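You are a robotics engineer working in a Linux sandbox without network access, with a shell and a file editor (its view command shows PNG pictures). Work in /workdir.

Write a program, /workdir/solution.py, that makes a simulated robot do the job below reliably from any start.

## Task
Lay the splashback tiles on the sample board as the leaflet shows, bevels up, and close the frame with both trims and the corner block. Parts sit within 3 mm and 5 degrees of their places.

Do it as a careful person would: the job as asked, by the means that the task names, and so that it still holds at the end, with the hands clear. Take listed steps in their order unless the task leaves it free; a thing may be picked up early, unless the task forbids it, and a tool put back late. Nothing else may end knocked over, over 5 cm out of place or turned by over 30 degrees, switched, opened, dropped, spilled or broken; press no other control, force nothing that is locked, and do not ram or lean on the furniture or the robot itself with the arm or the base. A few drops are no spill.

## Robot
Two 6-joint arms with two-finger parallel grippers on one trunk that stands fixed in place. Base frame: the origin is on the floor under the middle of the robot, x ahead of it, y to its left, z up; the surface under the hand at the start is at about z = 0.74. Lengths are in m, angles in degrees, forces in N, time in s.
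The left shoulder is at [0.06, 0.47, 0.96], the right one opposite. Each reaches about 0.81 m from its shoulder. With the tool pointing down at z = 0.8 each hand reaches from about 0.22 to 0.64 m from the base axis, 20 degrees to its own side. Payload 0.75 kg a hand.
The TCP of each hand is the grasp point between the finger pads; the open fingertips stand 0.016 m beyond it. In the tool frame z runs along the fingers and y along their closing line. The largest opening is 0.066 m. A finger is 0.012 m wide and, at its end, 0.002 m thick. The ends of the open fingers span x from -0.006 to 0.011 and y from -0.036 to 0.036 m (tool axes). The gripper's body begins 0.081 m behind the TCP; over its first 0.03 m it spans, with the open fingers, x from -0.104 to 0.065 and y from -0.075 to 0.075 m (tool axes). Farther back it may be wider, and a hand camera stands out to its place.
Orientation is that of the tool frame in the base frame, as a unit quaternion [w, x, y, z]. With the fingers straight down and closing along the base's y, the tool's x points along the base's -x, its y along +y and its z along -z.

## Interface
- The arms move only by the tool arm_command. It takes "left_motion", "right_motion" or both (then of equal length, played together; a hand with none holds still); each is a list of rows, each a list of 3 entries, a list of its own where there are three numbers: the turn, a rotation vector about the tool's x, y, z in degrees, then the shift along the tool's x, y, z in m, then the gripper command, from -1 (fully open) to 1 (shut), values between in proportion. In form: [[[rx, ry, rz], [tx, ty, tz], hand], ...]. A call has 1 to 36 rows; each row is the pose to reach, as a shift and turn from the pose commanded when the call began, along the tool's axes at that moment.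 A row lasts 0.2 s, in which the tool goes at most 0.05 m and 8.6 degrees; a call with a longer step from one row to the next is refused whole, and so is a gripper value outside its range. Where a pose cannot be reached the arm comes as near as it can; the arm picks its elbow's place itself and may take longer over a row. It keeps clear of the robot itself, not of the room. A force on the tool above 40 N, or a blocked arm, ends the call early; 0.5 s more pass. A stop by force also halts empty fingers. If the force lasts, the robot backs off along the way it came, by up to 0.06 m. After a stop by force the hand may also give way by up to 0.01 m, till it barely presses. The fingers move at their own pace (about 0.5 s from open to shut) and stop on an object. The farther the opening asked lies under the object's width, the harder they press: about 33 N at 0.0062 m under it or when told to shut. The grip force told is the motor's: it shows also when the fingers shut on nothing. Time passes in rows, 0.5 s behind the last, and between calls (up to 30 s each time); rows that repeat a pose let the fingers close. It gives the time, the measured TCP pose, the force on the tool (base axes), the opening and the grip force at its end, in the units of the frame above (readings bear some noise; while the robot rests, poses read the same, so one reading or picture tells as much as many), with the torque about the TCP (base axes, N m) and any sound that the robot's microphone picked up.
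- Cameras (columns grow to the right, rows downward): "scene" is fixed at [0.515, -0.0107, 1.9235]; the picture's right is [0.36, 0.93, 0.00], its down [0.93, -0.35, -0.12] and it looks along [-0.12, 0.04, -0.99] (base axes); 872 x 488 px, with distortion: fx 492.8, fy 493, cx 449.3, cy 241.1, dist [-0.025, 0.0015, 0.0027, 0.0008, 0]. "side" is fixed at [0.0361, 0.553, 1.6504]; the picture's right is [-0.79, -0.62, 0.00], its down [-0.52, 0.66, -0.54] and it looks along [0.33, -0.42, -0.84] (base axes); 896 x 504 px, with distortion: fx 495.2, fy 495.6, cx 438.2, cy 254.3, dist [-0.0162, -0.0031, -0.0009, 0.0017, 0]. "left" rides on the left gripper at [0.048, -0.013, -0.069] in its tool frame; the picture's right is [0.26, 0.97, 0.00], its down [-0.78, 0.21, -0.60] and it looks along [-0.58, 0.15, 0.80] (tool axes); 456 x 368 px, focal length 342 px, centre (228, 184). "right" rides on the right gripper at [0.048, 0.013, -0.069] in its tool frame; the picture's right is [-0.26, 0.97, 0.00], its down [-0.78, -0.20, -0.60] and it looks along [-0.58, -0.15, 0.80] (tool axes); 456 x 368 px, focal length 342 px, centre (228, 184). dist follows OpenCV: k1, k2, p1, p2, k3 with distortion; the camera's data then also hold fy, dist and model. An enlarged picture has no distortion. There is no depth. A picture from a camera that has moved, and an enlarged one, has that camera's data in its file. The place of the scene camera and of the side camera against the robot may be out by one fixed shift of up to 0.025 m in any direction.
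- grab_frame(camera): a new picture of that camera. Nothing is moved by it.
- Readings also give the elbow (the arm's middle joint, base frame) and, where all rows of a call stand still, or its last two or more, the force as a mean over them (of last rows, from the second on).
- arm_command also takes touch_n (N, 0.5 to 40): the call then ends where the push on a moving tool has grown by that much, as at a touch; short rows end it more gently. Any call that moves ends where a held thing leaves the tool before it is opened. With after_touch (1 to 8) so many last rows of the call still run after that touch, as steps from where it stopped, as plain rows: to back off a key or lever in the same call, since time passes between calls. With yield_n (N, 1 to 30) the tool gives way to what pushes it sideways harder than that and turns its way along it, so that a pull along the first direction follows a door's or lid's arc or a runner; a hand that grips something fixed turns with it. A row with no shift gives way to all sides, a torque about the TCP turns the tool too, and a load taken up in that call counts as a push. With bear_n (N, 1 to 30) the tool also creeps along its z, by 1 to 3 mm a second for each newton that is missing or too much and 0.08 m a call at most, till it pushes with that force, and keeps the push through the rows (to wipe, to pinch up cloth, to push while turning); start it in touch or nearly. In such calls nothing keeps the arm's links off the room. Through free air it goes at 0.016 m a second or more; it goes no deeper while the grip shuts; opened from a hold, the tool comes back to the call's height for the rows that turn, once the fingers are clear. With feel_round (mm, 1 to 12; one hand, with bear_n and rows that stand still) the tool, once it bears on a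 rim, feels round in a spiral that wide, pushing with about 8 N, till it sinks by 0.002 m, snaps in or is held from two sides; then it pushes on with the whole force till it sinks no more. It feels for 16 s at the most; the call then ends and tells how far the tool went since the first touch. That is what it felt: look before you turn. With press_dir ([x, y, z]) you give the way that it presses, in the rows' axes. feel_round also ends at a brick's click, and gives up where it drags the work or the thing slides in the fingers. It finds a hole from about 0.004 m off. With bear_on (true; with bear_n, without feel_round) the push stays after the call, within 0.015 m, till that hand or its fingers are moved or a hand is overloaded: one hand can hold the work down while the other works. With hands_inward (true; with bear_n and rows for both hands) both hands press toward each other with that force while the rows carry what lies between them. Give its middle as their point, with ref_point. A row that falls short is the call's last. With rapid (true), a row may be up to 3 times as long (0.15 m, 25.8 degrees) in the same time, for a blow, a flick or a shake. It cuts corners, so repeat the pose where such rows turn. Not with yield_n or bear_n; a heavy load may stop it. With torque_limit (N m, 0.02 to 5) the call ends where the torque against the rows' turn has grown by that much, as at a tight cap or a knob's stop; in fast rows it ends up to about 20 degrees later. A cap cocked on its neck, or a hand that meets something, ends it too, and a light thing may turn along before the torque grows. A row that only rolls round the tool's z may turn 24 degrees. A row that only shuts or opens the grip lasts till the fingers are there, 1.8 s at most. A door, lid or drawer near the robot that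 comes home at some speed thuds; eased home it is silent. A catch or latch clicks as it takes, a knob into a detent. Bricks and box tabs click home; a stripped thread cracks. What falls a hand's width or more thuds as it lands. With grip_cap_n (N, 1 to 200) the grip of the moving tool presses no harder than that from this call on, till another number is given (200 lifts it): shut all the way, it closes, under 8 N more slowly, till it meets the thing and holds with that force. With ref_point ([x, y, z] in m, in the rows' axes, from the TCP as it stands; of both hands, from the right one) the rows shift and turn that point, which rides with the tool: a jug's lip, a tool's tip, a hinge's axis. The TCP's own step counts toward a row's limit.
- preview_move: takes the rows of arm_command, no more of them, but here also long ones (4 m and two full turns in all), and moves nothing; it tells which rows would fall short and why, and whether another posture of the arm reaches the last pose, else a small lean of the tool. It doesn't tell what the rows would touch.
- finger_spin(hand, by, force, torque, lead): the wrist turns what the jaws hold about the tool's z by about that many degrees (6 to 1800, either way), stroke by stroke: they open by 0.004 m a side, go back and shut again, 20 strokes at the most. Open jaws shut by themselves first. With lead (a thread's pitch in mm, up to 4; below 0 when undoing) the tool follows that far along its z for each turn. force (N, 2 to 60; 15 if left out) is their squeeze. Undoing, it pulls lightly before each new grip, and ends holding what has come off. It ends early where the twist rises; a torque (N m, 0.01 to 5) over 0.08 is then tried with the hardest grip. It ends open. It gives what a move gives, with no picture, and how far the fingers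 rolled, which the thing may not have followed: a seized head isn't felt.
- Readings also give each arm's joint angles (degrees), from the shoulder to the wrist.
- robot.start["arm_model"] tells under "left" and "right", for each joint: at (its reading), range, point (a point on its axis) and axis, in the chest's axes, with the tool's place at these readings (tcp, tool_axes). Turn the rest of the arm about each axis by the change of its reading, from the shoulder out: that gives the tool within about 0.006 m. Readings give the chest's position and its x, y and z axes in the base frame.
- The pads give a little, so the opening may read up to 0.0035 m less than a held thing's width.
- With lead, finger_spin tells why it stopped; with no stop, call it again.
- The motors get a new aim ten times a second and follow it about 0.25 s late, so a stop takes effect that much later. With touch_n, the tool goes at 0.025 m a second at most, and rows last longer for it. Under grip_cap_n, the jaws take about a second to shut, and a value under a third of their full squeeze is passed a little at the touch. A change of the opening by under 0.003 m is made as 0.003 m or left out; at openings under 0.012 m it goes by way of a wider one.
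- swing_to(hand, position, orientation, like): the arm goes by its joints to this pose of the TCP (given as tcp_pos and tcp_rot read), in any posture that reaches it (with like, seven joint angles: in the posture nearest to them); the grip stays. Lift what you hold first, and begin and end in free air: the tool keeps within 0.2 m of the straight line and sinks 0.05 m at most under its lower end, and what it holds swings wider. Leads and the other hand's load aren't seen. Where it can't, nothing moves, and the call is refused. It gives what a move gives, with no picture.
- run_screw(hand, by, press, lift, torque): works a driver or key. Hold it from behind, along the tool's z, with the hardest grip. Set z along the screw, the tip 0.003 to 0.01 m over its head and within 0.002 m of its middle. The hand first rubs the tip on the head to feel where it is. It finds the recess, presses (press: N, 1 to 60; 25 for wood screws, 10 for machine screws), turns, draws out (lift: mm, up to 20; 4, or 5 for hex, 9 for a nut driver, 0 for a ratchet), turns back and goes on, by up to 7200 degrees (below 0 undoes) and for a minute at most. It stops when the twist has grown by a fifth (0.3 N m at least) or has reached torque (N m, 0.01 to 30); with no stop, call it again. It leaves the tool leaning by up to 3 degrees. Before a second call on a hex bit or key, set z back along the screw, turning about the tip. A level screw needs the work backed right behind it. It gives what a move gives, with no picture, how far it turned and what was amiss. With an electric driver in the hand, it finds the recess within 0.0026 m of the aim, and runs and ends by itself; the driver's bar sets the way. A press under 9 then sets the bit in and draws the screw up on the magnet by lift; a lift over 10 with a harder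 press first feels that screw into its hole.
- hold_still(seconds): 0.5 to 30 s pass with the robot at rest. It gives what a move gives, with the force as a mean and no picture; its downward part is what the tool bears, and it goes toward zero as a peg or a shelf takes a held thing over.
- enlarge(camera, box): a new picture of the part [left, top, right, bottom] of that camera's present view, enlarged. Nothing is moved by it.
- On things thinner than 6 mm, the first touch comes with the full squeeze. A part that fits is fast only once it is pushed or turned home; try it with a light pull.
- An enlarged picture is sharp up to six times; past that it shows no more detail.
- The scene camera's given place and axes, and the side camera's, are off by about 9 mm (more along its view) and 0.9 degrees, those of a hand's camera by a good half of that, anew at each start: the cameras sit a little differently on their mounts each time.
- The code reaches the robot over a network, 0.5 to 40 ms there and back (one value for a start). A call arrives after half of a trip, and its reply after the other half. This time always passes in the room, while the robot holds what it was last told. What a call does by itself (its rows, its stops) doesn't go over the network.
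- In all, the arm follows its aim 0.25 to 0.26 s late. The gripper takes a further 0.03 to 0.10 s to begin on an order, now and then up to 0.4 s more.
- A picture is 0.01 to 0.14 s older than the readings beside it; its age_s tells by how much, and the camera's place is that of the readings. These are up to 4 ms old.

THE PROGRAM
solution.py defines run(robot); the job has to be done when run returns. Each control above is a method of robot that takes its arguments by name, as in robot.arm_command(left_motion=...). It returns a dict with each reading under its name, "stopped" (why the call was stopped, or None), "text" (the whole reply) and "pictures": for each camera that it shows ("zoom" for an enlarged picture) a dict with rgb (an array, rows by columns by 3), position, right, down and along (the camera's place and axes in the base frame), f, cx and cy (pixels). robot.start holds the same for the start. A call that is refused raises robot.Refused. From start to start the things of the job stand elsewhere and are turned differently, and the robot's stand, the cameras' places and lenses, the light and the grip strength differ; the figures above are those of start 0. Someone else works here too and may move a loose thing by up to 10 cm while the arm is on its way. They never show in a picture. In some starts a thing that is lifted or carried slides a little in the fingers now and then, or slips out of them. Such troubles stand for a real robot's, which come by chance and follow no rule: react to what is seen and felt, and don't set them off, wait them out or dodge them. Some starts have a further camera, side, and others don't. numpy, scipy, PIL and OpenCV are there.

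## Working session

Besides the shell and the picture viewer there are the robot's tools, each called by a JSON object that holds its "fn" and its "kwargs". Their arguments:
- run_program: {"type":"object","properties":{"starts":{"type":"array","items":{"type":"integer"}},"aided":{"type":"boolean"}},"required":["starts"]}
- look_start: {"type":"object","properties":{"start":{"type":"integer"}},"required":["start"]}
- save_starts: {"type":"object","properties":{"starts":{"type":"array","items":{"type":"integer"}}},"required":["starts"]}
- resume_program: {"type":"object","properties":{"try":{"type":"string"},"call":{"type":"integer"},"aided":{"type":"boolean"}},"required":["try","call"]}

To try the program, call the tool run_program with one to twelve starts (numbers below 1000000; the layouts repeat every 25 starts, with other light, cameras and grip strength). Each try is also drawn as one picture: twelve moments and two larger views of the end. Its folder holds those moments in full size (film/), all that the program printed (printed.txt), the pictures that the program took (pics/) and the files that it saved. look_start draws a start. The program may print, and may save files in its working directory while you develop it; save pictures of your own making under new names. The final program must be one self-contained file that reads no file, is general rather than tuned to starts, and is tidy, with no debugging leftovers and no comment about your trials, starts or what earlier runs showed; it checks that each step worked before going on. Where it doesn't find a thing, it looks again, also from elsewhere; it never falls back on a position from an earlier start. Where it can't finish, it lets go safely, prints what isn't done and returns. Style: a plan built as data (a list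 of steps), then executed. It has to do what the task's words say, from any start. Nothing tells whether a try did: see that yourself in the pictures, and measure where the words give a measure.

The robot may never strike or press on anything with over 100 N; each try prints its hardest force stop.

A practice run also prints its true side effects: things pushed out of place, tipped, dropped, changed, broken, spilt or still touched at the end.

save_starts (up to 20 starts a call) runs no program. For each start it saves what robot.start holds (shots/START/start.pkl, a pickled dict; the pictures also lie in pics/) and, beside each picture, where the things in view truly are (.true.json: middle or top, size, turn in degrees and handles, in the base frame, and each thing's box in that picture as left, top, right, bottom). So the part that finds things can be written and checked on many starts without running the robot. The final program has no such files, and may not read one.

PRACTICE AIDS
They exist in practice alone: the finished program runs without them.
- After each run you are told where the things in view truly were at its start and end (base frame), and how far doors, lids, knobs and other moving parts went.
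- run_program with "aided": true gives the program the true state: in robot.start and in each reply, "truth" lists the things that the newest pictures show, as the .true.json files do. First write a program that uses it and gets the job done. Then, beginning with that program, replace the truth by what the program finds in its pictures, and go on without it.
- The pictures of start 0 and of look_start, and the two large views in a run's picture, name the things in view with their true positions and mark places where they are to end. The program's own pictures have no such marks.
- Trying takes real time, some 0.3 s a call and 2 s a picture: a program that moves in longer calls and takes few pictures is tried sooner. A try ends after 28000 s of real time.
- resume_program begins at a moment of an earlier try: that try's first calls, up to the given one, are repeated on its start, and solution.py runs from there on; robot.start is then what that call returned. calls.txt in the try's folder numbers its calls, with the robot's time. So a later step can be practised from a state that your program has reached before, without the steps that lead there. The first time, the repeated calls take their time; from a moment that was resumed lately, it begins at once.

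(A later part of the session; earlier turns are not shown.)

```bash
cd /workdir && cat src/d1_find.py src/d2_room.py
```

```text
# ---------------------------------------------------------------- finding things on the table

CELL, MAP_Z = 2 * MM, TABLE_Z + 9 * MM


class TableMap:
    """The views laid flat on the table: rows run along x, columns along y."""

    def __init__(self, views, camera, low, high):
        self.low = np.array(low, float)
        xs, ys = (np.arange(a, b, CELL / 2) + CELL / 4 for a, b in zip(low, high))
        xs, ys = xs[:len(xs) // 2 * 2], ys[:len(ys) // 2 * 2]
        grid = np.dstack(np.meshgrid(xs, ys, indexing="ij") + (np.full((len(xs), len(ys)), MAP_Z),))
        rgb, known = np.zeros(grid.shape, np.float32), np.zeros(grid.shape[:2], np.float32)
        for view in sorted(views, key=lambda v: v.f):
            pixels = view.project(camera, grid)
            covered = view.sample(pixels, view.clear.astype(np.float32)) > 0.999
            rgb[covered], known[covered] = view.sample(pixels)[covered], 1
        self.rgb, known = (cv2.resize(a, None, fx=0.5, fy=0.5, interpolation=cv2.INTER_AREA) for a in (rgb, known))
        self.known = known > 0.99
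        self.tint, self.new_edges = tint_of(self.rgb), np.zeros(known.shape, np.float32)
        warm = self.known & (self.tint.sum(-1) > np.percentile(self.tint.sum(-1)[self.known], 50)) \
            & (self.tint[..., 0] > 0)
        self.tint += np.float32(TINTS["wood"]) - np.median(self.tint[warm], 0)
        self.shine = np.log((self.rgb.sum(-1) + 20) / (np.median(self.rgb[warm].sum(-1)) + 20))

    def point(self, cell):
        return self.low + (np.array(cell) + 0.5) * CELL

    def cells(self, points):
        return (np.asarray(points)[..., :2] - self.low) / CELL - 0.5

    def likeness(self, tint):
        """1 where the map has this tint, 0 where it is wood or unknown; glare may bleach brass."""
        red, yellow = np.moveaxis(self.tint - np.float32(TINTS["wood"]), -1, 0)
        brass = np.min([(yellow - 1.8 * red) / 0.3, yellow / 0.1 + 1.5, red / 0.1 + 3.5, self.shine / 0.2 + 3], 0)
        value = {"neutral": np.minimum(-(red + yellow) / 0.3, (red + 0.42) / 0.1),
                 "green": np.minimum((-red - 0.25) / 0.15, (yellow + 0.45) / 0.1),
                 "blue": np.minimum(-red / 0.3, (-yellow - 0.35) / 0.15),
                 "oak": (red - 0.3 * yellow) / 0.14,
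                 "brass": np.maximum(brass, np.minimum(-red, self.shine) / 0.13)}[tint]
        return np.clip(value, 0, 1) * self.known

    def search(self, tint, size, yaws, count=1):
        """The best places (score, x, y, yaw) of a rectangle of this tint, set off from around it."""
        likeness = self.likeness(tint).astype(np.float32)
        half = int(np.hypot(*size[:2]) / 2 / CELL) + 6
        offsets = np.dstack(np.mgrid[-half:half + 1, -half:half + 1]) * CELL
        best, best_yaw = np.full(likeness.shape, -1.0, np.float32), np.zeros(likeness.shape)
        for yaw in yaws:
            out = (np.abs(offsets @ rot_z(yaw)[:2, :2]) - np.array(size[:2]) / 2).max(-1)
            core, rim, ring = out < -1 * MM, np.abs(out) < 1.2 * MM, (out > 2 * MM) & (out < 8 * MM)
            score = cv2.filter2D(likeness, -1, np.float32(core / core.sum() - ring / ring.sum()),
                                 borderType=cv2.BORDER_REPLICATE)
            score += cv2.filter2D(self.new_edges, -1, np.float32(rim / rim.sum()))
            best_yaw[score > best] = yaw
            best = np.maximum(best, score)
        places = []
        for _ in range(count):
            cell = np.unravel_index(np.argmax(best), best.shape)
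            places.append((float(best[cell]), *self.point(cell), best_yaw[cell]))
            outline = rectangle(0, 0, *np.add(size[:2], size[1] * 0.8))
            self.paint(best, flat(*places[-1][1:3], 0, best_yaw[cell]), outline, -1)
        return places

    def paint(self, image, pose, outline, value):
        corners = apply(pose, np.c_[outline, np.zeros(len(outline))])
        cv2.fillConvexPoly(image, np.int32(np.round(self.cells(corners)[:, ::-1])), value)

    def blank_unchanged(self, before):
        """Paints as bare wood all that looks as it did before, and notes the edges that were not there then."""
        def edges(rgb):
            return cv2.morphologyEx(np.log(rgb + 20), cv2.MORPH_GRADIENT, np.ones((2, 2))).max(-1)

        self.new_edges = np.clip((edges(self.rgb) - edges(before) - 0.03) / 0.1, 0, 1) * self.known
        change = cv2.blur(np.log((self.rgb + 20) / (before + 20)) * self.known[..., None], (2, 2))
        changed = cv2.morphologyEx(np.uint8(np.abs(change).max(-1) > 0.08), cv2.MORPH_CLOSE, np.ones((19, 19)))
        self.tint[changed == 0] = TINTS["wood"]

    def blank(self, pose, solid):
        """Paints a solid that is accounted for as bare wood."""
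        middle = solid.corners.mean(0)
        self.paint(self.tint, pose, solid.corners + np.sign(solid.corners - middle) * 2 * MM, TINTS["wood"])


# ---------------------------------------------------------------- the room, by the scene camera

WORK_AREA = np.array([(0.17, -0.72), (0.97, 0.68)])
SCENE_FOCUS = 1500
CLUTTER_HEIGHT = 0.16
STOCK = {"black tile": 5, "grey tile": 4, "green tile": 1, "half tile": 4,
         "long trim": 1, "short trim": 1, "corner block": 1}
SURE_SHARE = 0.8
LYING, ASKEW = spread(6, 0.01, 0.01, 4), spread(6, 5, 6, 5)
KNOWN = np.diag(spread(0.01, 0.01, 0.001, 0.001) ** 2)


class Trouble(Exception):
    """Something is not as planned; the room has to be looked at again."""


def near_misses(pose, shape):
    """The pose, and others near it from which a fit may begin."""
    swing = min(25 * DEG, 8 * MM / shape.size[0])
    misses = [(0, 0, 0), (0, 0, 1), (0, 0, -1), (0, -4, 0), (0, 4, 0), (-6, 0, 0), (6, 0, 0)]
    misses += [(0, -13, 0), (0, 13, 0), (-13, 0, 0), (13, 0, 0)] if shape.holes else []
    return [pose @ flat(along * MM, across * MM, 0, turned * swing) for along, across, turned in misses]


def overlap(part, other):
    """The least level shift that takes a part out of another thing, pins apart."""
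    points, shift = apply(inverse(other.pose) @ part.pose, part.shape.sole), np.zeros(3)
    for solid in other.shape.solids[:3]:
        sides = solid.normals[:, 2] == 0
        depths = solid.offsets[sides] - points[solid.depth(points) > 0] @ solid.normals[sides].T - 0.3 * MM
        depths = depths.max(0, initial=0)
        shift += solid.normals[sides][np.argmin(depths)] * depths.min()
    return other.pose[:3, :3] @ shift * (1, 1, 0)


def clashes(part, other):
    """Whether a part would have to lie in another thing, or be that very thing."""
    return np.linalg.norm(overlap(part, other)) > 2.5 * MM \
        or other.kind != "board" and np.linalg.norm((other.place - part.place)[:2]) < 6 * MM


def sheet_outline(margin):
    """Points round the leaflet's sheet, in the frame of the middle of its foot."""
    corners = rectangle(SHEET_HEIGHT / 2, 0, SHEET_HEIGHT + 2 * margin, SHEET_WIDTH + 2 * margin)
    points = np.vstack([np.linspace(a, b, 30, False) for a, b in zip(corners, np.roll(corners, -1, 0))])
    return points[:, :1] * SHEET_UP + points[:, 1:] * (0, 1, 0) + 4 * MM * UP


def find_leaflet(table, eye, board):
    """The pose of the leaflet that stands behind the board, by the outline of its paper."""
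    paper = cv2.blur(np.float32(table.likeness("neutral")), (3, 3))
    feet = np.array([(x, y, 0) for x in np.arange(15, 130, 3) for y in np.arange(-300, 0, 4)]) * MM
    feet, best = apply(board.pose, feet), (-np.inf, None)
    for yaw in yaw_of(board.pose) + np.arange(-16, 17, 1.5) * DEG:
        rays = feet[:, None] + np.vstack([sheet_outline(-5 * MM), sheet_outline(5 * MM)]) @ rot_z(yaw).T - eye
        cells = np.float32(table.cells(eye + rays * (MAP_Z - eye[2]) / rays[..., 2:])[..., ::-1])
        inner, outer = np.split(cv2.remap(paper, cells, None, cv2.INTER_NEAREST), 2, 1)
        known = np.split(cv2.remap(np.uint8(table.known), cells, None, cv2.INTER_NEAREST), 2, 1)[1]
        score = ((inner - outer) * known).sum(1)
        best = max(best, (score.max(), flat(*feet[np.argmax(score)], yaw)), key=lambda pair: pair[0])
    return best[1]


def find_clutter(table, board, parts):
    """Upright solids round the grey things bigger than a tile, such as cartons, that stand behind the board."""
    for part in parts:
        table.blank(part.pose, part.shape.solids[0])
    grey = cv2.morphologyEx(np.uint8(table.likeness("neutral") > 0.5), cv2.MORPH_OPEN, np.ones((4, 4)))
    grey[:int(table.cells(board.place + 0.1)[0])] = 0
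    grey = cv2.morphologyEx(grey, cv2.MORPH_CLOSE, cv2.getStructuringElement(cv2.MORPH_ELLIPSE, (25, 25)))
    hulls = [cv2.convexHull(outline, clockwise=True)[:, 0, ::-1]
             for outline in cv2.findContours(grey, cv2.RETR_EXTERNAL, cv2.CHAIN_APPROX_SIMPLE)[0]]
    return [Prism(table.point(hull), 0, TABLE_Z + CLUTTER_HEIGHT, "neutral") for hull in hulls
            if np.ptp(hull, axis=0).max() * CELL > 1.15 * TILE_LENGTH]


def lightness(views, camera, tile):
    """Brightness of a tile's faces against its surroundings; gloss only ever adds, so the darker ones count."""
    x, y = np.array(tile.shape.size[:2]) / 2 - BEVEL[0] / 2
    line, z = np.linspace(-0.8, 0.8, 12), TILE_HEIGHT - BEVEL[1] / 2
    faces = [[(t * x, s * y, z) for t in line] for s in (-1, 1)] + [[(s * x, t * y, z) for t in line] for s in (-1, 1)]
    faces.append([(t * x * 0.8, t * y * 0.8, TILE_HEIGHT) for t in line])
    view = max(views, key=lambda v: v.shows(v.project(camera, apply(tile.pose, faces))).sum())
    pixels = view.project(camera, apply(tile.pose, faces))
    shades = sorted(np.median(face[shown]) for face, shown in zip(view.sample(pixels).mean(-1), view.shows(pixels))
                    if shown.any())
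    around = view.rgb[::4, ::4].reshape(-1, 3)
    wood = around[np.abs(tint_of(around) - TINTS["wood"]).max(1) < 0.15]
    return shades[len(shades) // 4] / np.median(wood.mean(1))


def find_hole(view, camera, pose):
    """The middle, in this pose's axes, of the dark disc in oak near its origin; None if it is hidden."""
    offsets = np.array(lattice((-14, 14, 113), (-4, 4, 33), (0, 0, 1))) * MM
    ring = np.array([heading(angle) for angle in np.arange(16) * np.pi / 8])
    inner, outer, wood = (view.sample(view.project(camera, apply(pose, offsets[:, None] + ring * radius)))
                          for radius in HOLE_RADIUS + np.array([-0.7, 0.7, 1.8]) * MM)
    contrast = np.minimum(np.log((outer.sum(-1) + 20) / (inner.sum(-1) + 20)), 1) * (tint_of(wood)[..., 0] > 0.15)
    best = np.argmax(contrast.sum(1))
    return offsets[best, :2] if (contrast[best] > 0.25).sum() >= 13 else None


class Room:
    """The board, the leaflet and the parts, as far as they have been seen."""

    def __init__(self, robot):
        self.robot, self.whole = robot, View(robot.start["pictures"]["scene"])
        self.camera = self.whole.given
        self.board = self.leaflet = self.front = self.memory = None
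        self.parts, self.lost, self.clutter, self.stale = [], [], [], True

    @property
    def things(self):
        return [self.board] + self.parts

    def mask(self, view, camera):
        foot = np.array([(x, y, 0) for x in (0, STAND_DEPTH) for y in (-SHEET_WIDTH / 2, SHEET_WIDTH / 2)])
        points = apply(self.leaflet, np.vstack([sheet_outline(4 * MM), foot]))
        ahead = points[(points - camera[:3, 3]) @ camera[:3, 2] > 0.03]
        if len(ahead) > 2:
            view.hide(camera, ahead)

    def photograph(self, low, high, focus=SCENE_FOCUS):
        """Enlarged views from the scene camera that together show this part of the table."""
        size = np.array(self.whole.clear.shape[::-1])
        box = size * max(self.whole.f / focus, 1 / 6)
        grid = [(x, y, TABLE_Z) for x in np.linspace(low[0], high[0], 30) for y in np.linspace(low[1], high[1], 50)]
        pixels = self.whole.project(self.camera, np.array(grid))
        pixels = np.clip(pixels[((pixels > -10) & (pixels < size + 10)).all(1)], 0, size)
        if len(pixels) == 0:
            return []
        first, last = pixels.min(0), pixels.max(0) - box
        counts = np.ceil(np.maximum(last - first, 0) / (0.9 * box)).astype(int) + 1
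        lines = [np.linspace(a, b, n) if n > 1 else [(a + b) / 2] for a, b, n in zip(first, last, counts)]
        views = []
        for corner in np.clip(list(itertools.product(*lines)), 0, size - box):
            if (np.abs(pixels - corner - box / 2) < 0.45 * box).all(1).any():
                reply = self.robot.enlarge(camera="scene", box=[int(v) for v in (*corner, *(corner + box))])
                views.append(View(reply["pictures"]["zoom"]))
        return views

    def find_board(self, views):
        table = TableMap(views, self.camera, *WORK_AREA)
        size = np.array([DEPTH, SPAN]) + TRIM_WIDTH
        _, x, y, yaw = table.search("blue", size, np.arange(-10, 11, 2) * DEG)[0]
        board = Thing("board", flat(x, y, TABLE_Z, yaw) @ flat(*size / 2, 0))
        found = fit(views, self.camera, np.diag(spread(10, 20, 1, 1) ** 2), [board], {board: LYING}, (10, 6, 3, 2, 2))
        if not found.confirms(board):
            raise Trouble("the board is not seen")
        self.board, self.camera = board, found.camera
        self.leaflet = find_leaflet(TableMap(views, self.camera, WORK_AREA[0], WORK_AREA[1] + (0.2, 0)),
                                    self.camera[:3, 3], board)

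    def support(self, point):
        """The height of the table, or of the slab, under a point."""
        on_slab = self.board.shape.solids[0].depth(np.r_[apply(inverse(self.board.pose), point)[:2], SLAB / 2]) > 0
        return TABLE_Z + SLAB * on_slab

    def resting(self, part, things):
        """The pose in which the part comes to rest, about where it is, on the table and on these things."""
        shape, level = part.shape, flat(*part.place[:2], TABLE_Z, yaw_of(part.pose))
        points = shape.sole * np.r_[1 - 5 * MM / np.array(shape.size[:2]), 0]
        for x in shape.holes:
            points = points[np.hypot(points[:, 0] - x, points[:, 1]) > HOLE_RADIUS + 1.5 * MM]
        heights = np.maximum(tops(apply(level, points), things) - TABLE_Z, 0)
        along, across, height = linprog([0, 0, 1], -(points + UP), -heights, bounds=(None, None)).x
        return level @ frame(rot_y(-np.arctan(along)) @ rot_x(np.arctan(across)), height * UP)

    def levelled(self, pose):
        """The pose laid flat on the table or the slab."""
        return flat(*pose[:2, 3], self.support(pose[:3, 3]), yaw_of(pose))

    def rests(self, part):
        """Whether the part lies flat on the table or the slab."""
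        return np.abs(apply(part.pose, part.shape.corners)[:, 2] - self.support(part.place)).max() < 2.5 * MM

    @property
    def ceiling(self):
        """The height above which the hand and its load may travel."""
        return TABLE_Z + SLAB + TRIM_HEIGHT + 14 * MM

    def headroom(self, points):
        """How far the points stay from the leaflet and the other tall things."""
        local = apply(inverse(self.leaflet), points)
        gap = np.max([-local @ rot_y(SHEET_LEAN)[:, 0], np.abs(local[:, 1]) - SHEET_WIDTH / 2,
                      local[:, 2] - SHEET_HEIGHT * SHEET_UP[2]], 0).min()
        return min([gap] + [-solid.depth(points).max() for solid in self.clutter]) - 6 * MM

    def clearance(self, points, level, skip=None):
        """How far the points stay from all that rises above this level."""
        gap = self.headroom(points) if points[:, 2].min() > level - 1.5 * MM else -np.inf
        points = points[points[:, 2] < level + 50 * MM]
        middle = points.mean(0)
        radius = np.linalg.norm(points - middle, axis=1).max() + 15 * MM
        for thing in self.things:
            origin = (middle - thing.place) @ thing.pose[:3, :3]
            for solid in thing.shape.solids if thing is not skip else ():
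                if thing.place[2] + solid.top > level + 2 * MM \
                        and np.linalg.norm(origin - solid.middle) < radius + solid.radius:
                    gap = min(gap, -solid.depth((points - thing.place) @ thing.pose[:3, :3]).max())
        return gap

    def weigh(self, views, camera, part, others, below):
        """Fits a part as it would rest on the lower things; tells how well the pictures bear it out.

        It cannot lie steeply, nor in other things, nor on them with an outline that is really theirs.
        """
        for reaches in ((6, 3), (3, 2)):
            part.pose = self.resting(part, below)
            found = fit(views, camera, KNOWN, others + [part], {part: LYING}, reaches)
        steep = part.pose[2, 2] < 0.7
        part.share = min(found.share(part), 0.5 if steep else 1)
        merit = found.matched[part].sum() * part.share
        if steep or not found.confirms(part) or any(clashes(part, other) for other in others):
            return 0
        if self.rests(part):
            return merit
        bare = fit(views, camera, KNOWN, others, {}, (2,))
        covered = sum((bare.matched[thing] - found.matched[thing]).sum() for thing in below[1:]
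                      if abs(wrap(yaw_of(thing.pose) - yaw_of(part.pose), np.pi / 2)) < 4 * DEG)
        return 0.85 * merit if covered < merit / 3 else 0

    def examine(self, views, camera, kind, start):
        """The part of this kind that lies about here, if the pictures bear it out.

        The fits begin round the start, and then round the best of them.
        """
        shape = SHAPES[kind]
        views = [v for v in views if v.shows(v.project(camera, apply(start, shape.corners))).any()]
        others = [t for t in self.things if np.linalg.norm(t.place - start[:3, 3]) < 0.25 or t is self.board]
        below = [t for t in others if t.place[2] < start[2, 3] - 2 * MM or t is self.board]
        postures = [(start, False)] + [(start @ turned, True) for turned in shape.turns[:len(shape.turns) // 2]
                                       if kind in TOPPLED]
        misses, results, plain = near_misses(np.eye(4), shape), [], False
        for middle, toppled in postures if views else ():
            best = Thing(kind, middle, share=0)
            for index, miss in enumerate(misses + misses[1:]):
                part = Thing(kind, (middle if index < len(misses) else best.pose) @ miss, toppled)
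                merit = self.weigh(views, camera, part, others, below)
                results += [(merit * (0.9 if results else 1), part)] * bool(merit)
                best, plain = max(best, part, key=lambda thing: thing.share), plain or part.share > 0.9
                if plain or best.share < 0.25:
                    break
        return max(results, key=lambda pair: pair[0])[1] if results else None

    def missing(self, *kinds):
        return sum(STOCK[kind] for kind in kinds) - sum(part.kind in kinds for part in self.parts)

    def unsure(self, *kinds):
        """How many parts of these kinds are missing or doubtful."""
        return self.missing(*kinds) + sum(part.kind in kinds and part.share < SURE_SHARE for part in self.parts)

    def admit(self, part):
        """Adds a part that was missing; one that is clearly seen also takes the place of a doubtful one."""
        weakest = min((old for old in self.parts if old.kind == part.kind), key=lambda old: old.share, default=part)
        if self.missing(part.kind):
            self.parts.append(part)
        elif weakest.share < SURE_SHARE < part.share - 0.05:
            self.parts[self.parts.index(weakest)] = part

    def forget(self, part):
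        self.parts.remove(part)
        self.lost.append(part)

    def search(self, views, camera, before=None, strict=False):
        """Seeks the parts that are unsure: beside the known ones, or where it looked otherwise before.

        A strict search admits only parts that are clearly seen to lie flat.
        """
        table, settled = TableMap(views, camera, *WORK_AREA), []
        if before is not None:
            table.blank_unchanged(before)
            settled = list(self.parts)
        for kinds in (("grey tile", "black tile"), ("green tile",), ("half tile",),
                      ("long trim",), ("short trim",), ("corner block",)):
            if not self.unsure(*kinds):
                continue
            for part in set(self.parts) - set(settled):
                table.blank(part.pose, part.shape.solids[0])
            shape, wanted = SHAPES[kinds[0]], [kind for kind in kinds if self.unsure(kind)]
            for solid in self.board.shape.solids[1:3] if shape.holes else ():
                table.blank(self.board.pose, solid)
            yaws = np.arange(0, shape.period, min(10 * DEG, 8 * MM / shape.size[0]))
            for score, x, y, yaw in table.search(shape.solids[0].tint, shape.size, yaws, self.unsure(*kinds) + 8):
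                ray = camera[:3, 3] - (x, y, MAP_Z)
                top = max(tops(np.array([(x, y, MAP_Z)]), self.things)[0], TABLE_Z) + shape.size[2]
                start = flat(*(x, y) + ray[:2] * (top - MAP_Z) / ray[2], self.ceiling, yaw)
                part = score > 0.3 and self.unsure(*kinds) and self.examine(views, camera, wanted[0], start)
                if part and (not strict or part.share > SURE_SHARE and self.rests(part)):
                    part.kind = wanted[len(wanted) > 1 and int(lightness(views, camera, part) < 0.87)]
                    self.admit(part)

    def refine(self, trim):
        """Improves a held trim's pose by those of its holes that the arm does not hide."""
        rows, misses = [np.diag(1 / np.array([6 * MM, 0.5 * MM, 0.25 * DEG]))], [np.zeros(3)]
        for x in trim.shape.holes:
            mouth = trim.pose @ flat(x, 0, TRIM_HEIGHT)
            view, *_ = self.photograph(mouth[:2, 3] - 0.01, mouth[:2, 3] + 0.01, 2 * SCENE_FOCUS)
            offset = find_hole(view, self.camera, mouth)
            if offset is not None:
                rows.append(np.array([(1, 0, 0), (0, 1, x)]) / (0.3 * MM))
                misses.append(offset / (0.3 * MM))
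        along, across, yaw = np.linalg.lstsq(np.vstack(rows), np.concatenate(misses), rcond=None)[0]
        trim.pose = trim.pose @ flat(along, across, 0, yaw)

    def recheck(self, views):
        """Brings the parts that these views show up to date, drops those that are gone, and parts any that overlap."""
        def shown(part):
            corners = apply(part.pose, part.shape.corners)
            return np.any([view.shows(view.project(self.camera, corners)) for view in views], 0).mean() > 0.7

        parts = list(filter(shown, self.parts))
        found = fit(views, self.camera, KNOWN, self.things, dict.fromkeys(parts, LYING), (5, 3, 2))
        for part in sorted((part for part in parts if found.stations[part].sum() >= 10), key=found.share):
            part.share = found.share(part)
            if part.share < 0.9 or not self.rests(part):
                self.parts.remove(part)
                better = self.examine(views, self.camera, part.kind, part.pose)
                (self.parts if better or found.confirms(part) else self.lost).append(better or part)
        for part, other in 4 * list(itertools.permutations(self.things, 2)):
            if part in parts:
                part.pose = shifted(part.pose, overlap(part, other) / 2)

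    def recall(self, views):
        """Seeks the lost parts where they were last seen, since something may only have covered them."""
        for part in self.lost:
            again = self.missing(part.kind) and self.examine(views, self.camera, part.kind, part.pose)
            self.parts += [again] if again else []

    def survey(self, points=None):
        """Looks at the table round these points, or at all of it, and seeks what is missing."""
        views = self.photograph(*WORK_AREA if points is None else (points.min(0), points.max(0)))
        first, unsure = self.board is None, self.unsure(*STOCK)
        if first:
            self.find_board(views)
        for view in views:
            self.mask(view, self.camera)
        if self.missing(*STOCK) and not first:
            self.recall(views)
            self.search(views, self.camera, self.memory)
        self.recheck(views)
        short = self.missing(*STOCK)
        if short and not first:
            self.search(views, self.camera, self.memory)
        if self.unsure(*STOCK) and (short or points is None):
            self.search(views, self.camera)
        self.stale = points is not None and (self.stale or self.unsure(*STOCK) > unsure)
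        table = TableMap(views, self.camera, *WORK_AREA)
        if first:
            self.camera = fit(views, self.camera, np.diag(spread(1, 10, 0.7, 0.01) ** 2), self.things,
                              dict.fromkeys(self.things, LYING), (4, 2, 2)).camera
            self.front = min(apply(t.pose, t.shape.corners)[:, 0].min() for t in self.things)
            self.memory = TableMap(views, self.camera, *WORK_AREA).rgb
        elif not self.missing(*STOCK):
            self.memory[table.known], self.lost = table.rgb[table.known], []
        if points is None:
            self.clutter = find_clutter(table, self.board, self.parts)
        return views
```

```bash
cd /workdir && cat src/h_plan.py
```

```text
# ---------------------------------------------------------------- the hand's shape and reach

DOWN = np.diag([-1.0, 1.0, -1.0])
FINGER_SHELL = np.array([(x, y, 15.7 - back) for back in (0, 2.5, 5, 8, 12, 17, 23, 30, 40)
                         for x in np.linspace(-2.2 - 0.36 * back, 8.7 + 0.2 * back, 5)
                         for y in (0, 1.9 + 0.44 * back)] + lattice((-32, 32, 4), (0, 26, 2), (-48, -48, 1))) * MM
BODY = [np.array(part) * MM for part in (
    lattice((-32, 32, 3), (-77, 77, 9), (-104, -74, 2)), lattice((33, 69, 4), (-30, 30, 5), (-92, -59, 2)),
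    [(x, y, z) for x, z in ((-70, -83), (-106, -83), (-124, -108), (-90, -130), (-30, -100)) for y in (-24, 0, 24)],
    lattice((-45, 45, 3), (-35, 35, 2), (-200, -110, 4)))]
PLATE_FRONT, PLATE_TOP, COLUMN_RADIUS = 0.186, 0.845, 0.094
JOINT_EASE = np.array([10, 2, 6, 25, 10, 20]) * DEG


def hand_points(width):
    return np.vstack([finger(FINGER_SHELL, -1, width), finger(FINGER_SHELL, 1, width), *BODY])


def crowding(gap):
    """What a narrow gap costs."""
    return (max(3.5 * MM - gap, 0) / (1.5 * MM)) ** 2 if gap > 1.0 * MM else np.inf


def body_gap(arm, q, points):
    """How far these points of the tool stay from the arm's column and the plate on which it stands."""
    points = apply(forward(arm.side, q), points)
    return min(np.maximum(points[:, 0] - PLATE_FRONT, points[:, 2] - PLATE_TOP).min(),
               np.hypot(*(points - SHOULDERS[arm.side]).T[:2]).min() - COLUMN_RADIUS)


def strain(arm, pose):
    """What a pose costs the arm: more near its limits and where it has had trouble, and endless beyond the limits."""
    q = arm.joints_at(pose)
    room = np.minimum(q - JOINT_LOW, JOINT_HIGH - q)
    if room.min() <= 0:
        return np.inf
    troubles = sum(np.abs((q - there) * JOINT_LEVER).max() < 0.05 for there in arm.troubles)
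    return 0.6 * np.exp(-room / JOINT_EASE).sum() + 0.05 * q[3] ** 2 + 0.02 * q[5] ** 2 \
        + crowding(body_gap(arm, q, HAND) / 3 + MM) + 0.5 * troubles ** 3


def grip_styles(shape):
    """(cost, tool pose in the thing's frame) of the ways to take it across its width."""
    length, tall = shape.size[0], shape.size[2] > TILE_HEIGHT
    height = 6.5 * MM if tall else 1.6 * MM
    offsets = (0, -0.15, 0.15, -0.3, 0.3) if shape.size[1] < 0.1 * length else (0, -0.13, 0.13)
    tilts = np.array([0, 12, 22, 30, 37, 43, -12, -22, -30, -35]) * DEG
    rolls = np.array([0, -6, 6] if tall else [0]) * DEG
    styles = []
    for tilt, roll, offset in itertools.product(tilts, rolls, offsets):
        rotation = rot_x(roll) @ rot_y(-tilt) @ DOWN
        tip = np.array([offset * length, 0, height + 5.5 * MM * abs(np.sin(tilt))])
        cost = 1.3 * tilt ** 2 + 0.2 * (tilt < 0) + 25 * abs(roll) + 15 * offset ** 2 + 10 * abs(offset) * length
        styles.append((cost, frame(rotation, tip - rotation @ TIP)))
    return styles


def squared(grip):
    """The grip as the pads make it: the thing midway between them, its width along their closing line."""
    held = inverse(grip)
    along, across = unit(held[:3, 0] * (1, 0, 1)), np.array([0, np.sign(held[1, 1]), 0])
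    return inverse(frame(np.c_[along, across, np.cross(along, across)], held[:3, 3] * (1, 0, 1)))


def leanings():
    """Tool orientations, leaning to all sides and spun all round."""
    leans = [np.eye(3)] + [turn(heading(side * DEG) * tilt * DEG)
                           for tilt in (15, 25, 33, 40, 46) for side in range(0, 360, 15)]
    return np.array([lean @ rot_z(spin * DEG) @ DOWN for lean in leans for spin in range(0, 360, 30)])


LEANINGS = leanings()
HAND = hand_points(OPEN)
SHUT_FINGERS = hand_points(0.0)[:2 * len(FINGER_SHELL)]
GRASP_ROOM, RELEASE_ROOM, SHORT_FALL = 11 * MM, 7 * MM, 3 * MM
PUSH_HEIGHT, PUSH_RUN_UP = 2.8 * MM, 4 * MM
DRAG_LENGTH, DRAG_LAG = 75 * MM, 5 * MM
# The turns that take a toppled part well past its balance, so that it falls on to its face when let go.
TIPPING = {"corner block": rot_y(68 * DEG), "long trim": rot_x(50 * DEG), "short trim": rot_x(50 * DEG)}
# (cost, spin, lean, distance back, distance inward) of the places to look from, the cheapest first.
LOOKOUTS = sorted((abs(spin) / 20 + abs(lean) / 12 + 20 * back + 10 * abs(pull), spin * DEG, lean * DEG, back, pull)
                  for spin in (0, -25, 25, -50, 50, -90, 90) for lean in (0, 12, -12, 24)
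                  for back in (0, 0.025, 0.05, 0.09) for pull in np.arange(-0.06, 0.13, 0.02))
# Pairs of joint steps by which a route may leave its start and come to its goal: raised, or drawn in.
DETOURS = sorted(itertools.product(np.array([(0, 0, 0, 0, 0, 0), (0, -10, 0, 0, 10, 0), (0, -22, 0, 0, 22, 0),
                                             (0, -12, 18, 0, -4, 0), (0, -25, 37, 0, -8, 0),
                                             (0, -40, 60, 0, -12, 0)]) * DEG, repeat=2),
                 key=lambda pair: np.abs(pair).sum())


def fingertip(rotation, direction):
    """From the TCP to where the shut fingers first meet a tile's side, at the height of their lowest corner."""
    points = SHUT_FINGERS @ rotation.T
    lowest = points[:, 2].min()
    points = points[points[:, 2] < lowest + TILE_HEIGHT - BEVEL[1] - PUSH_HEIGHT + 0.5 * MM]
    lead = points @ direction
    point = points[lead > lead.max() - 0.6 * MM].mean(0)
    return np.r_[(point + direction * (lead.max() - point @ direction))[:2], lowest]


# ---------------------------------------------------------------- planning

@dataclass
class Carry:
    """The pose is the part's present one, turned within its symmetry so that the grip fits it."""
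    cost: float
    arm: Arm
    part: Thing
    pose: np.ndarray
    grip: np.ndarray
    spots: list


@dataclass
class Stroke:
    """A move of the shut fingertips against a part, from the tool pose start by shift."""
    cost: float
    arm: Arm
    part: Thing
    start: np.ndarray
    shift: np.ndarray


@dataclass
class Spot:
    """A pose in which a part may be left; one that goes on pins is let go above it, and drops."""
    cost: float
    pose: np.ndarray
    drop: float = 0.0


NO_STROKE = Stroke(np.inf, None, None, None, None)


def cheapest(options):
    best = min(options, key=lambda option: option.cost, default=None)
    return best if best and best.cost < np.inf else None


class Planner:
    """Chooses grips, spots and strokes that the arms can reach and that touch nothing else."""

    def __init__(self, room, arms):
        self.room, self.arms = room, arms

    def change(self, arm):
        return 0.5 * any(other.busy for other in self.arms if other is not arm)

    def hold(self, arm, part, grip, spots, taking=False):
        """(cost, spot, the part's pose there) of the best spot at which to have the part in this grip."""
        points = hand_points(part.shape.size[1] + (GRASP_ROOM if taking else RELEASE_ROOM))
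        best = (np.inf, None, None)
        for spot in spots:
            for turned in part.shape.turns if spot.cost < best[0] else ():
                pose = spot.pose @ turned
                tool = shifted(pose @ grip, UP * spot.drop)
                cost = spot.cost + strain(arm, tool) + 0.1 * (part is arm.load) * (1 - pose[:3, 0] @ part.pose[:3, 0])
                if cost < best[0]:
                    placed, level = apply(tool, points), self.room.support(pose[:3, 3])
                    placed += UP * np.clip(level - placed[:, 2].min(), 0, SHORT_FALL * (part is arm.load))
                    body_height = placed[len(SHUT_FINGERS):, 2].min() - level
                    cost += crowding(min(self.room.clearance(placed, level, part), body_height / 3))
                if cost < best[0]:
                    best = (cost, spot, pose)
        return best

    def holds(self, part, spots, taking=False):
        """The same for each arm and style of grip that is possible at all."""
        found = {(arm, k): self.hold(arm, part, grip if taking else squared(grip), spots, taking)
                 for arm in self.arms for k, (_, grip) in enumerate(grip_styles(part.shape))}
        return {key: hold for key, hold in found.items() if hold[0] < np.inf}

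    def join(self, part, takes, puts, spots):
        styles = grip_styles(part.shape)
        return cheapest(Carry(takes[arm, k][0] + puts[arm, k][0] + styles[k][0] + self.change(arm), arm, part,
                              takes[arm, k][2], styles[k][1], spots)
                        for arm, k in takes if (arm, k) in puts)

    def carry(self, parts, spots):
        """The best way to bring one of the parts to one of the spots, if need be by way of a free place."""
        puts = self.holds(parts[0], spots)
        takes = {part: self.holds(part, [Spot(0, part.pose)], True) for part in parts}
        direct = cheapest(filter(None, (self.join(part, takes[part], puts, spots) for part in parts)))
        if direct or not puts or not any(takes.values()):
            return direct
        relays = []
        for spot in self.free_spots(parts[0]):
            midway = self.holds(parts[0], [spot], True)
            onward = self.join(parts[0], midway, puts, spots)
            for part in parts if onward else ():
                relay = self.join(part, takes[part], midway, [spot])
                if relay:
                    relay.cost += onward.cost
                    relays.append(relay)
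            if len(relays) >= 12 * len(parts):
                break
        return cheapest(relays)

    def gap(self, part, pose):
        return self.room.clearance(apply(pose, part.shape.sole), self.room.support(pose[:3, 3]), part)

    def free_spots(self, part, near=(0.3, 0), margin=8 * MM):
        """Free places on the table or the slab, the nearest first."""
        places = itertools.product(np.arange(0.25, 0.6, 0.0125), np.arange(-0.36, 0.37, 0.03))
        for x, y in sorted(places, key=lambda place: np.hypot(*np.subtract(place, near[:2]) * (1, 1.5))):
            level = self.room.support(np.array([x, y, 0]))
            for yaw in np.arange(0, part.shape.period, 30 * DEG):
                pose = flat(x, y, level, yaw)
                if apply(pose, part.shape.corners)[:, 0].min() > self.room.front and self.gap(part, pose) > margin \
                        and all(self.room.support(point) == level for point in apply(pose, 0.6 * part.shape.corners)):
                    yield Spot(0, pose)

    def table_spots(self, part, barred=lambda place: False, **options):
        spots = (spot for spot in self.free_spots(part, **options)
                 if spot.pose[2, 3] == TABLE_Z and not barred(spot.pose[:3, 3]))
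        return list(itertools.islice(spots, 120))

    def tipped_spots(self, part):
        """Spots in which a toppled part stands on an edge, about to fall on to its face."""
        tips = [frame(rotation, UP * -(part.shape.corners @ rotation[2]).min())
                for rotation in (TIPPING[part.kind], TIPPING[part.kind].T)]
        return [Spot(0, spot.pose @ tip)
                for spot in self.table_spots(part, near=part.place + (0.03, 0, 0), margin=25 * MM) for tip in tips]

    def sweep(self, part, start, end):
        """The gaps beside a part, step by step, as it slides from start to end."""
        count = int(np.linalg.norm(end[:3, 3] - start[:3, 3]) / (8 * MM)) + 3
        return np.array([self.gap(part, between(start, end, share)) for share in np.linspace(0, 1, count)[1:]])

    def staging(self, part, goal):
        """Spots short of a tile's goal, where the fingers may find room and from which it can be pushed home."""
        offsets = [(-back, side) for back in (8, 10, 12, 14, 17, 21, 27, 35, 45, 60, 75, 90, 105)
                   for side in (0, -1.5, -2, -2.5, -3, -3.5, 2)]
        offsets += [(-back, way * side) for side in (8, 10, 12, 14, 17, 21) for way in (-1, 1) for back in (2, 3)]
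        spots = []
        for offset in np.array(offsets) * MM:
            pose, lane = (shifted(goal, self.room.board.pose[:3, :2] @ shift)
                          for shift in (offset, np.where(np.abs(offset) < 5 * MM, offset, np.sign(offset) * 5 * MM)))
            cost = np.abs(offset).max() / 0.03 + np.abs(offset).min() / 0.02 + crowding(self.gap(part, pose))
            if cost < np.inf and self.room.support(pose[:3, 3]) > TABLE_Z:
                cost += max(1 - self.sweep(part, pose, lane).min() / (2 * MM), 0) ** 2
            if cost < 8 and self.room.support(pose[:3, 3]) > TABLE_Z:
                spots.append(Spot(cost, pose))
        return sorted(spots, key=lambda spot: spot.cost)

    def stroke(self, part, costs, contacts, offset, shift):
        """The best stroke from one of the (cost, point) contacts; costs rate LEANINGS, offset places the TCP."""
        level, points, options = self.room.support(part.place), hand_points(0.0), []
        for arm, (extra, point) in itertools.product(self.arms, contacts):
            wrists = [p - LEANINGS @ (TIP + UP * WRIST_TO_TCP) - SHOULDERS[arm.side] for p in (point, point + shift)]
            for k in np.flatnonzero(np.linalg.norm(wrists, axis=2).max(0) < UPPER_ARM + FOREARM + 0.02):
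                options.append((costs[k] + extra + self.change(arm), k, arm, point))
        best = NO_STROKE
        for cost, k, arm, point in sorted(options, key=lambda option: option[0]):
            if cost >= best.cost:
                break
            start = frame(LEANINGS[k], point - offset(LEANINGS[k]))
            end = shifted(start, shift)
            cost += max(strain(arm, pose) for pose in (start, end))
            if cost < best.cost:
                cost += crowding(min(self.room.clearance(apply(pose, points), level, part) for pose in (start, end)))
            if cost < best.cost:
                best = Stroke(cost, arm, part, start, shift)
        return cheapest([best])

    def push(self, tile, goal, extra):
        """(stroke, direction, expected pose) of the next push on a tile's side that brings it nearer its goal."""
        error = (goal[:3, 3] - tile.place) * (1, 1, 0)
        twist = wrap(yaw_of(goal) - yaw_of(tile.pose), tile.shape.period)
        if abs(twist) > 20 * DEG or not self.room.rests(tile) or self.room.support(tile.place) == TABLE_Z:
            return None
        half = np.array(tile.shape.size[:2]) / 2
        faces = [(heading(yaw_of(tile.pose) + k * np.pi / 2), *np.roll(half, k)) for k in range(4)]
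        for ahead, depth, width in sorted(faces, key=lambda face: -error @ face[0] - abs(twist) * face[2] / 2):
            aside, left = np.cross(UP, ahead), error @ ahead
            if left + abs(twist) * width < 0.6 * MM or left < -0.5 * MM or left < 0.15 * abs(error @ aside):
                continue
            along = max(left, 0.3 * MM) if left < 25 * MM else min(left - 12 * MM, 35 * MM)
            moves = [np.clip(error @ aside + lane, -0.4 * along, 0.4 * along)
                     for lane in ((0,) if left < 25 * MM else (0, -3 * MM, 3 * MM))]
            ends = [nudged(tile.pose, np.r_[ahead * along + aside * across, 0, 0, twist]) for across in moves]
            gaps = [min(*self.sweep(tile, tile.pose, end), 2.5 * MM) for end in ends]
            across, end = moves[np.argmax(gaps)], ends[np.argmax(gaps)]
            if max(gaps) < -3 * MM and along > 6 * MM:
                continue
            gyration = depth ** 2 + width ** 2
            ideal = np.clip(-(gyration * twist + depth * across) / along, 9 * MM - width, width - 9 * MM)
            shift = ahead * (along - ideal * twist + PUSH_RUN_UP + extra) + aside * (across - depth * twist)
            face = tile.place - ahead * (depth + PUSH_RUN_UP) + UP * PUSH_HEIGHT
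            contacts = [(abs(slide) * (along / gyration / (2 * DEG) + 20), face + aside * (ideal + slide))
                        for slide in np.arange(-28, 29, 7) * MM if abs(ideal + slide) < width - 4 * MM]
            costs = 1 - LEANINGS[:, 2, 2] ** 2 + 0.6 * np.abs(LEANINGS[:, :, 0] @ ahead) \
                + 3 * np.maximum(0.35 - LEANINGS[:, :, 2] @ ahead, 0)
            stroke = self.stroke(tile, costs, contacts, partial(fingertip, direction=ahead), shift)
            if stroke:
                return stroke, ahead, end
        return None

    def press(self, part, contacts, shift):
        """A stroke that bears on the part's top at one of the (cost, distance along it) contacts.

        It draws the part from a little behind its middle, so that a trim does not roll over.
        """
        def lowest(rotation):
            points = SHUT_FINGERS @ rotation.T
            return points[points[:, 2] < points[:, 2].min() + 0.6 * MM].mean(0)

        costs = 1.5 * (1 - LEANINGS[:, 2, 2] ** 2) + np.abs(LEANINGS[:, 2, 0])
        contacts = [(cost, apply(part.pose, (along, 0, part.shape.size[2])) - unit(shift) * 5 * MM)
                    for cost, along in contacts]
        return self.stroke(part, costs, contacts, lowest, shift)

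    def drag(self, part, spots):
        """The next stroke that draws a part toward a place where it lies flat and can be taken, or taken better."""
        puts, styles = self.holds(part, spots), grip_styles(part.shape)
        takeable = self.holds(part, [Spot(0, part.pose)], True)
        if not puts or takeable and self.room.support(part.place) > TABLE_Z:
            return None
        relay, start = np.inf if takeable else 5, self.room.levelled(part.pose)
        reach, now = max(part.shape.size[0] / 2 - 10 * MM, 0), self.gap(part, start)
        contacts = [(0.3 * abs(share), share * reach) for share in (0, -0.5, 0.5, -1, 1)]
        front = min(self.room.front, apply(part.pose, part.shape.corners)[:, 0].min())
        best = NO_STROKE
        for length, angle in itertools.product((0.025, 0.05, 0.08, 0.12, 0.17, 0.25), np.arange(0, 360, 30) * DEG):
            end, cost = shifted(start, heading(angle) * length), length / 0.03
            if cost < best.cost and apply(end, part.shape.corners)[:, 0].min() > front:
                gaps, end = self.sweep(part, start, end), self.room.levelled(end)
                cost += 2 * np.exp((min(now, 0) - gaps.min()) / (3 * MM)) + (gaps < -MM).sum()
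                promising = cost < min(best.cost, 30) and self.gap(part, end) > -MM
                takes = self.holds(part, [Spot(0, end)], True) if promising else {}
                cost += min((take[0] + styles[k][0] + min(puts.get((arm, k), [np.inf])[0], relay)
                             for (arm, k), take in takes.items()), default=np.inf)
                shift = heading(angle) * min(length + DRAG_LAG, DRAG_LENGTH)
                stroke = cost < best.cost and self.press(part, contacts, shift)
                if stroke and cost + stroke.cost < best.cost:
                    best = replace(stroke, cost=cost + stroke.cost)
        return cheapest([best])

    def lookout(self, arm, rotation, point, distance=0.075):
        """A tool pose, turned about like this, from which the hand's camera shows the point; None if there is none."""
        best = Spot(np.inf, None)
        inward = unit((SHOULDERS[arm.side] - point) * (1, 1, 0))
        for cost, spin, lean, back, pull in LOOKOUTS:
            if cost >= best.cost:
                break
            turned = turn(np.cross(UP, inward) * lean) @ rot_z(spin) @ rotation
            pose = frame(turned, point - turned @ (-0.012 - 0.2 * back, 0, distance + back) + inward * pull)
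            pose = shifted(pose, UP * max(self.room.ceiling - apply(pose, HAND)[:, 2].min(), 0))
            x, y, depth = apply(inverse(pose @ arm.mount), point)
            cost += 8 * (max(-y / depth - 0.25, 0) + max(abs(x) / depth - 0.3, 0))
            if cost < best.cost and strain(arm, pose) < 4 and self.room.headroom(apply(pose, HAND)) > 0:
                best = Spot(cost, pose)
        return best.pose

    def route(self, arm, start, goal, points):
        """Joint angles from start to goal that keep these points of the tool clear of everything."""
        def gap(q):
            return min(self.room.headroom(apply(arm.tool_at(q), points)), body_gap(arm, q, points))

        wanted, best = min(gap(start), gap(goal), 20 * MM) - 2 * MM, (-np.inf, None)
        for out, back in DETOURS:
            knots = np.array([start, *np.clip([start + out, goal + back], JOINT_LOW, JOINT_HIGH), goal])
            times = np.r_[0, np.cumsum(np.abs(np.diff(knots, axis=0) * (1.6, 1.6, 1.3, 1, 1, 1)).max(1) + 1e-6)]
            shares = np.linspace(0, 1, int(times[-1] / (5.5 * DEG)) + 4)[1:]
            shares = (shares + (1 - np.cos(shares * np.pi)) / 2) / 2
            path = np.array([np.interp(shares * times[-1], times, column) for column in knots.T]).T
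            for q in path[:-1]:
                tool = arm.tool_at(q)
                lift = self.room.ceiling - apply(tool, points)[:, 2].min()
                q[1] -= max(lift, 0) / np.linalg.norm((tool[:3, 3] - SHOULDERS[arm.side])[:2])
            best = max(best, (min(map(gap, path)), list(path)), key=lambda pair: pair[0])
            if best[0] >= wanted:
                break
        return best[1]
```

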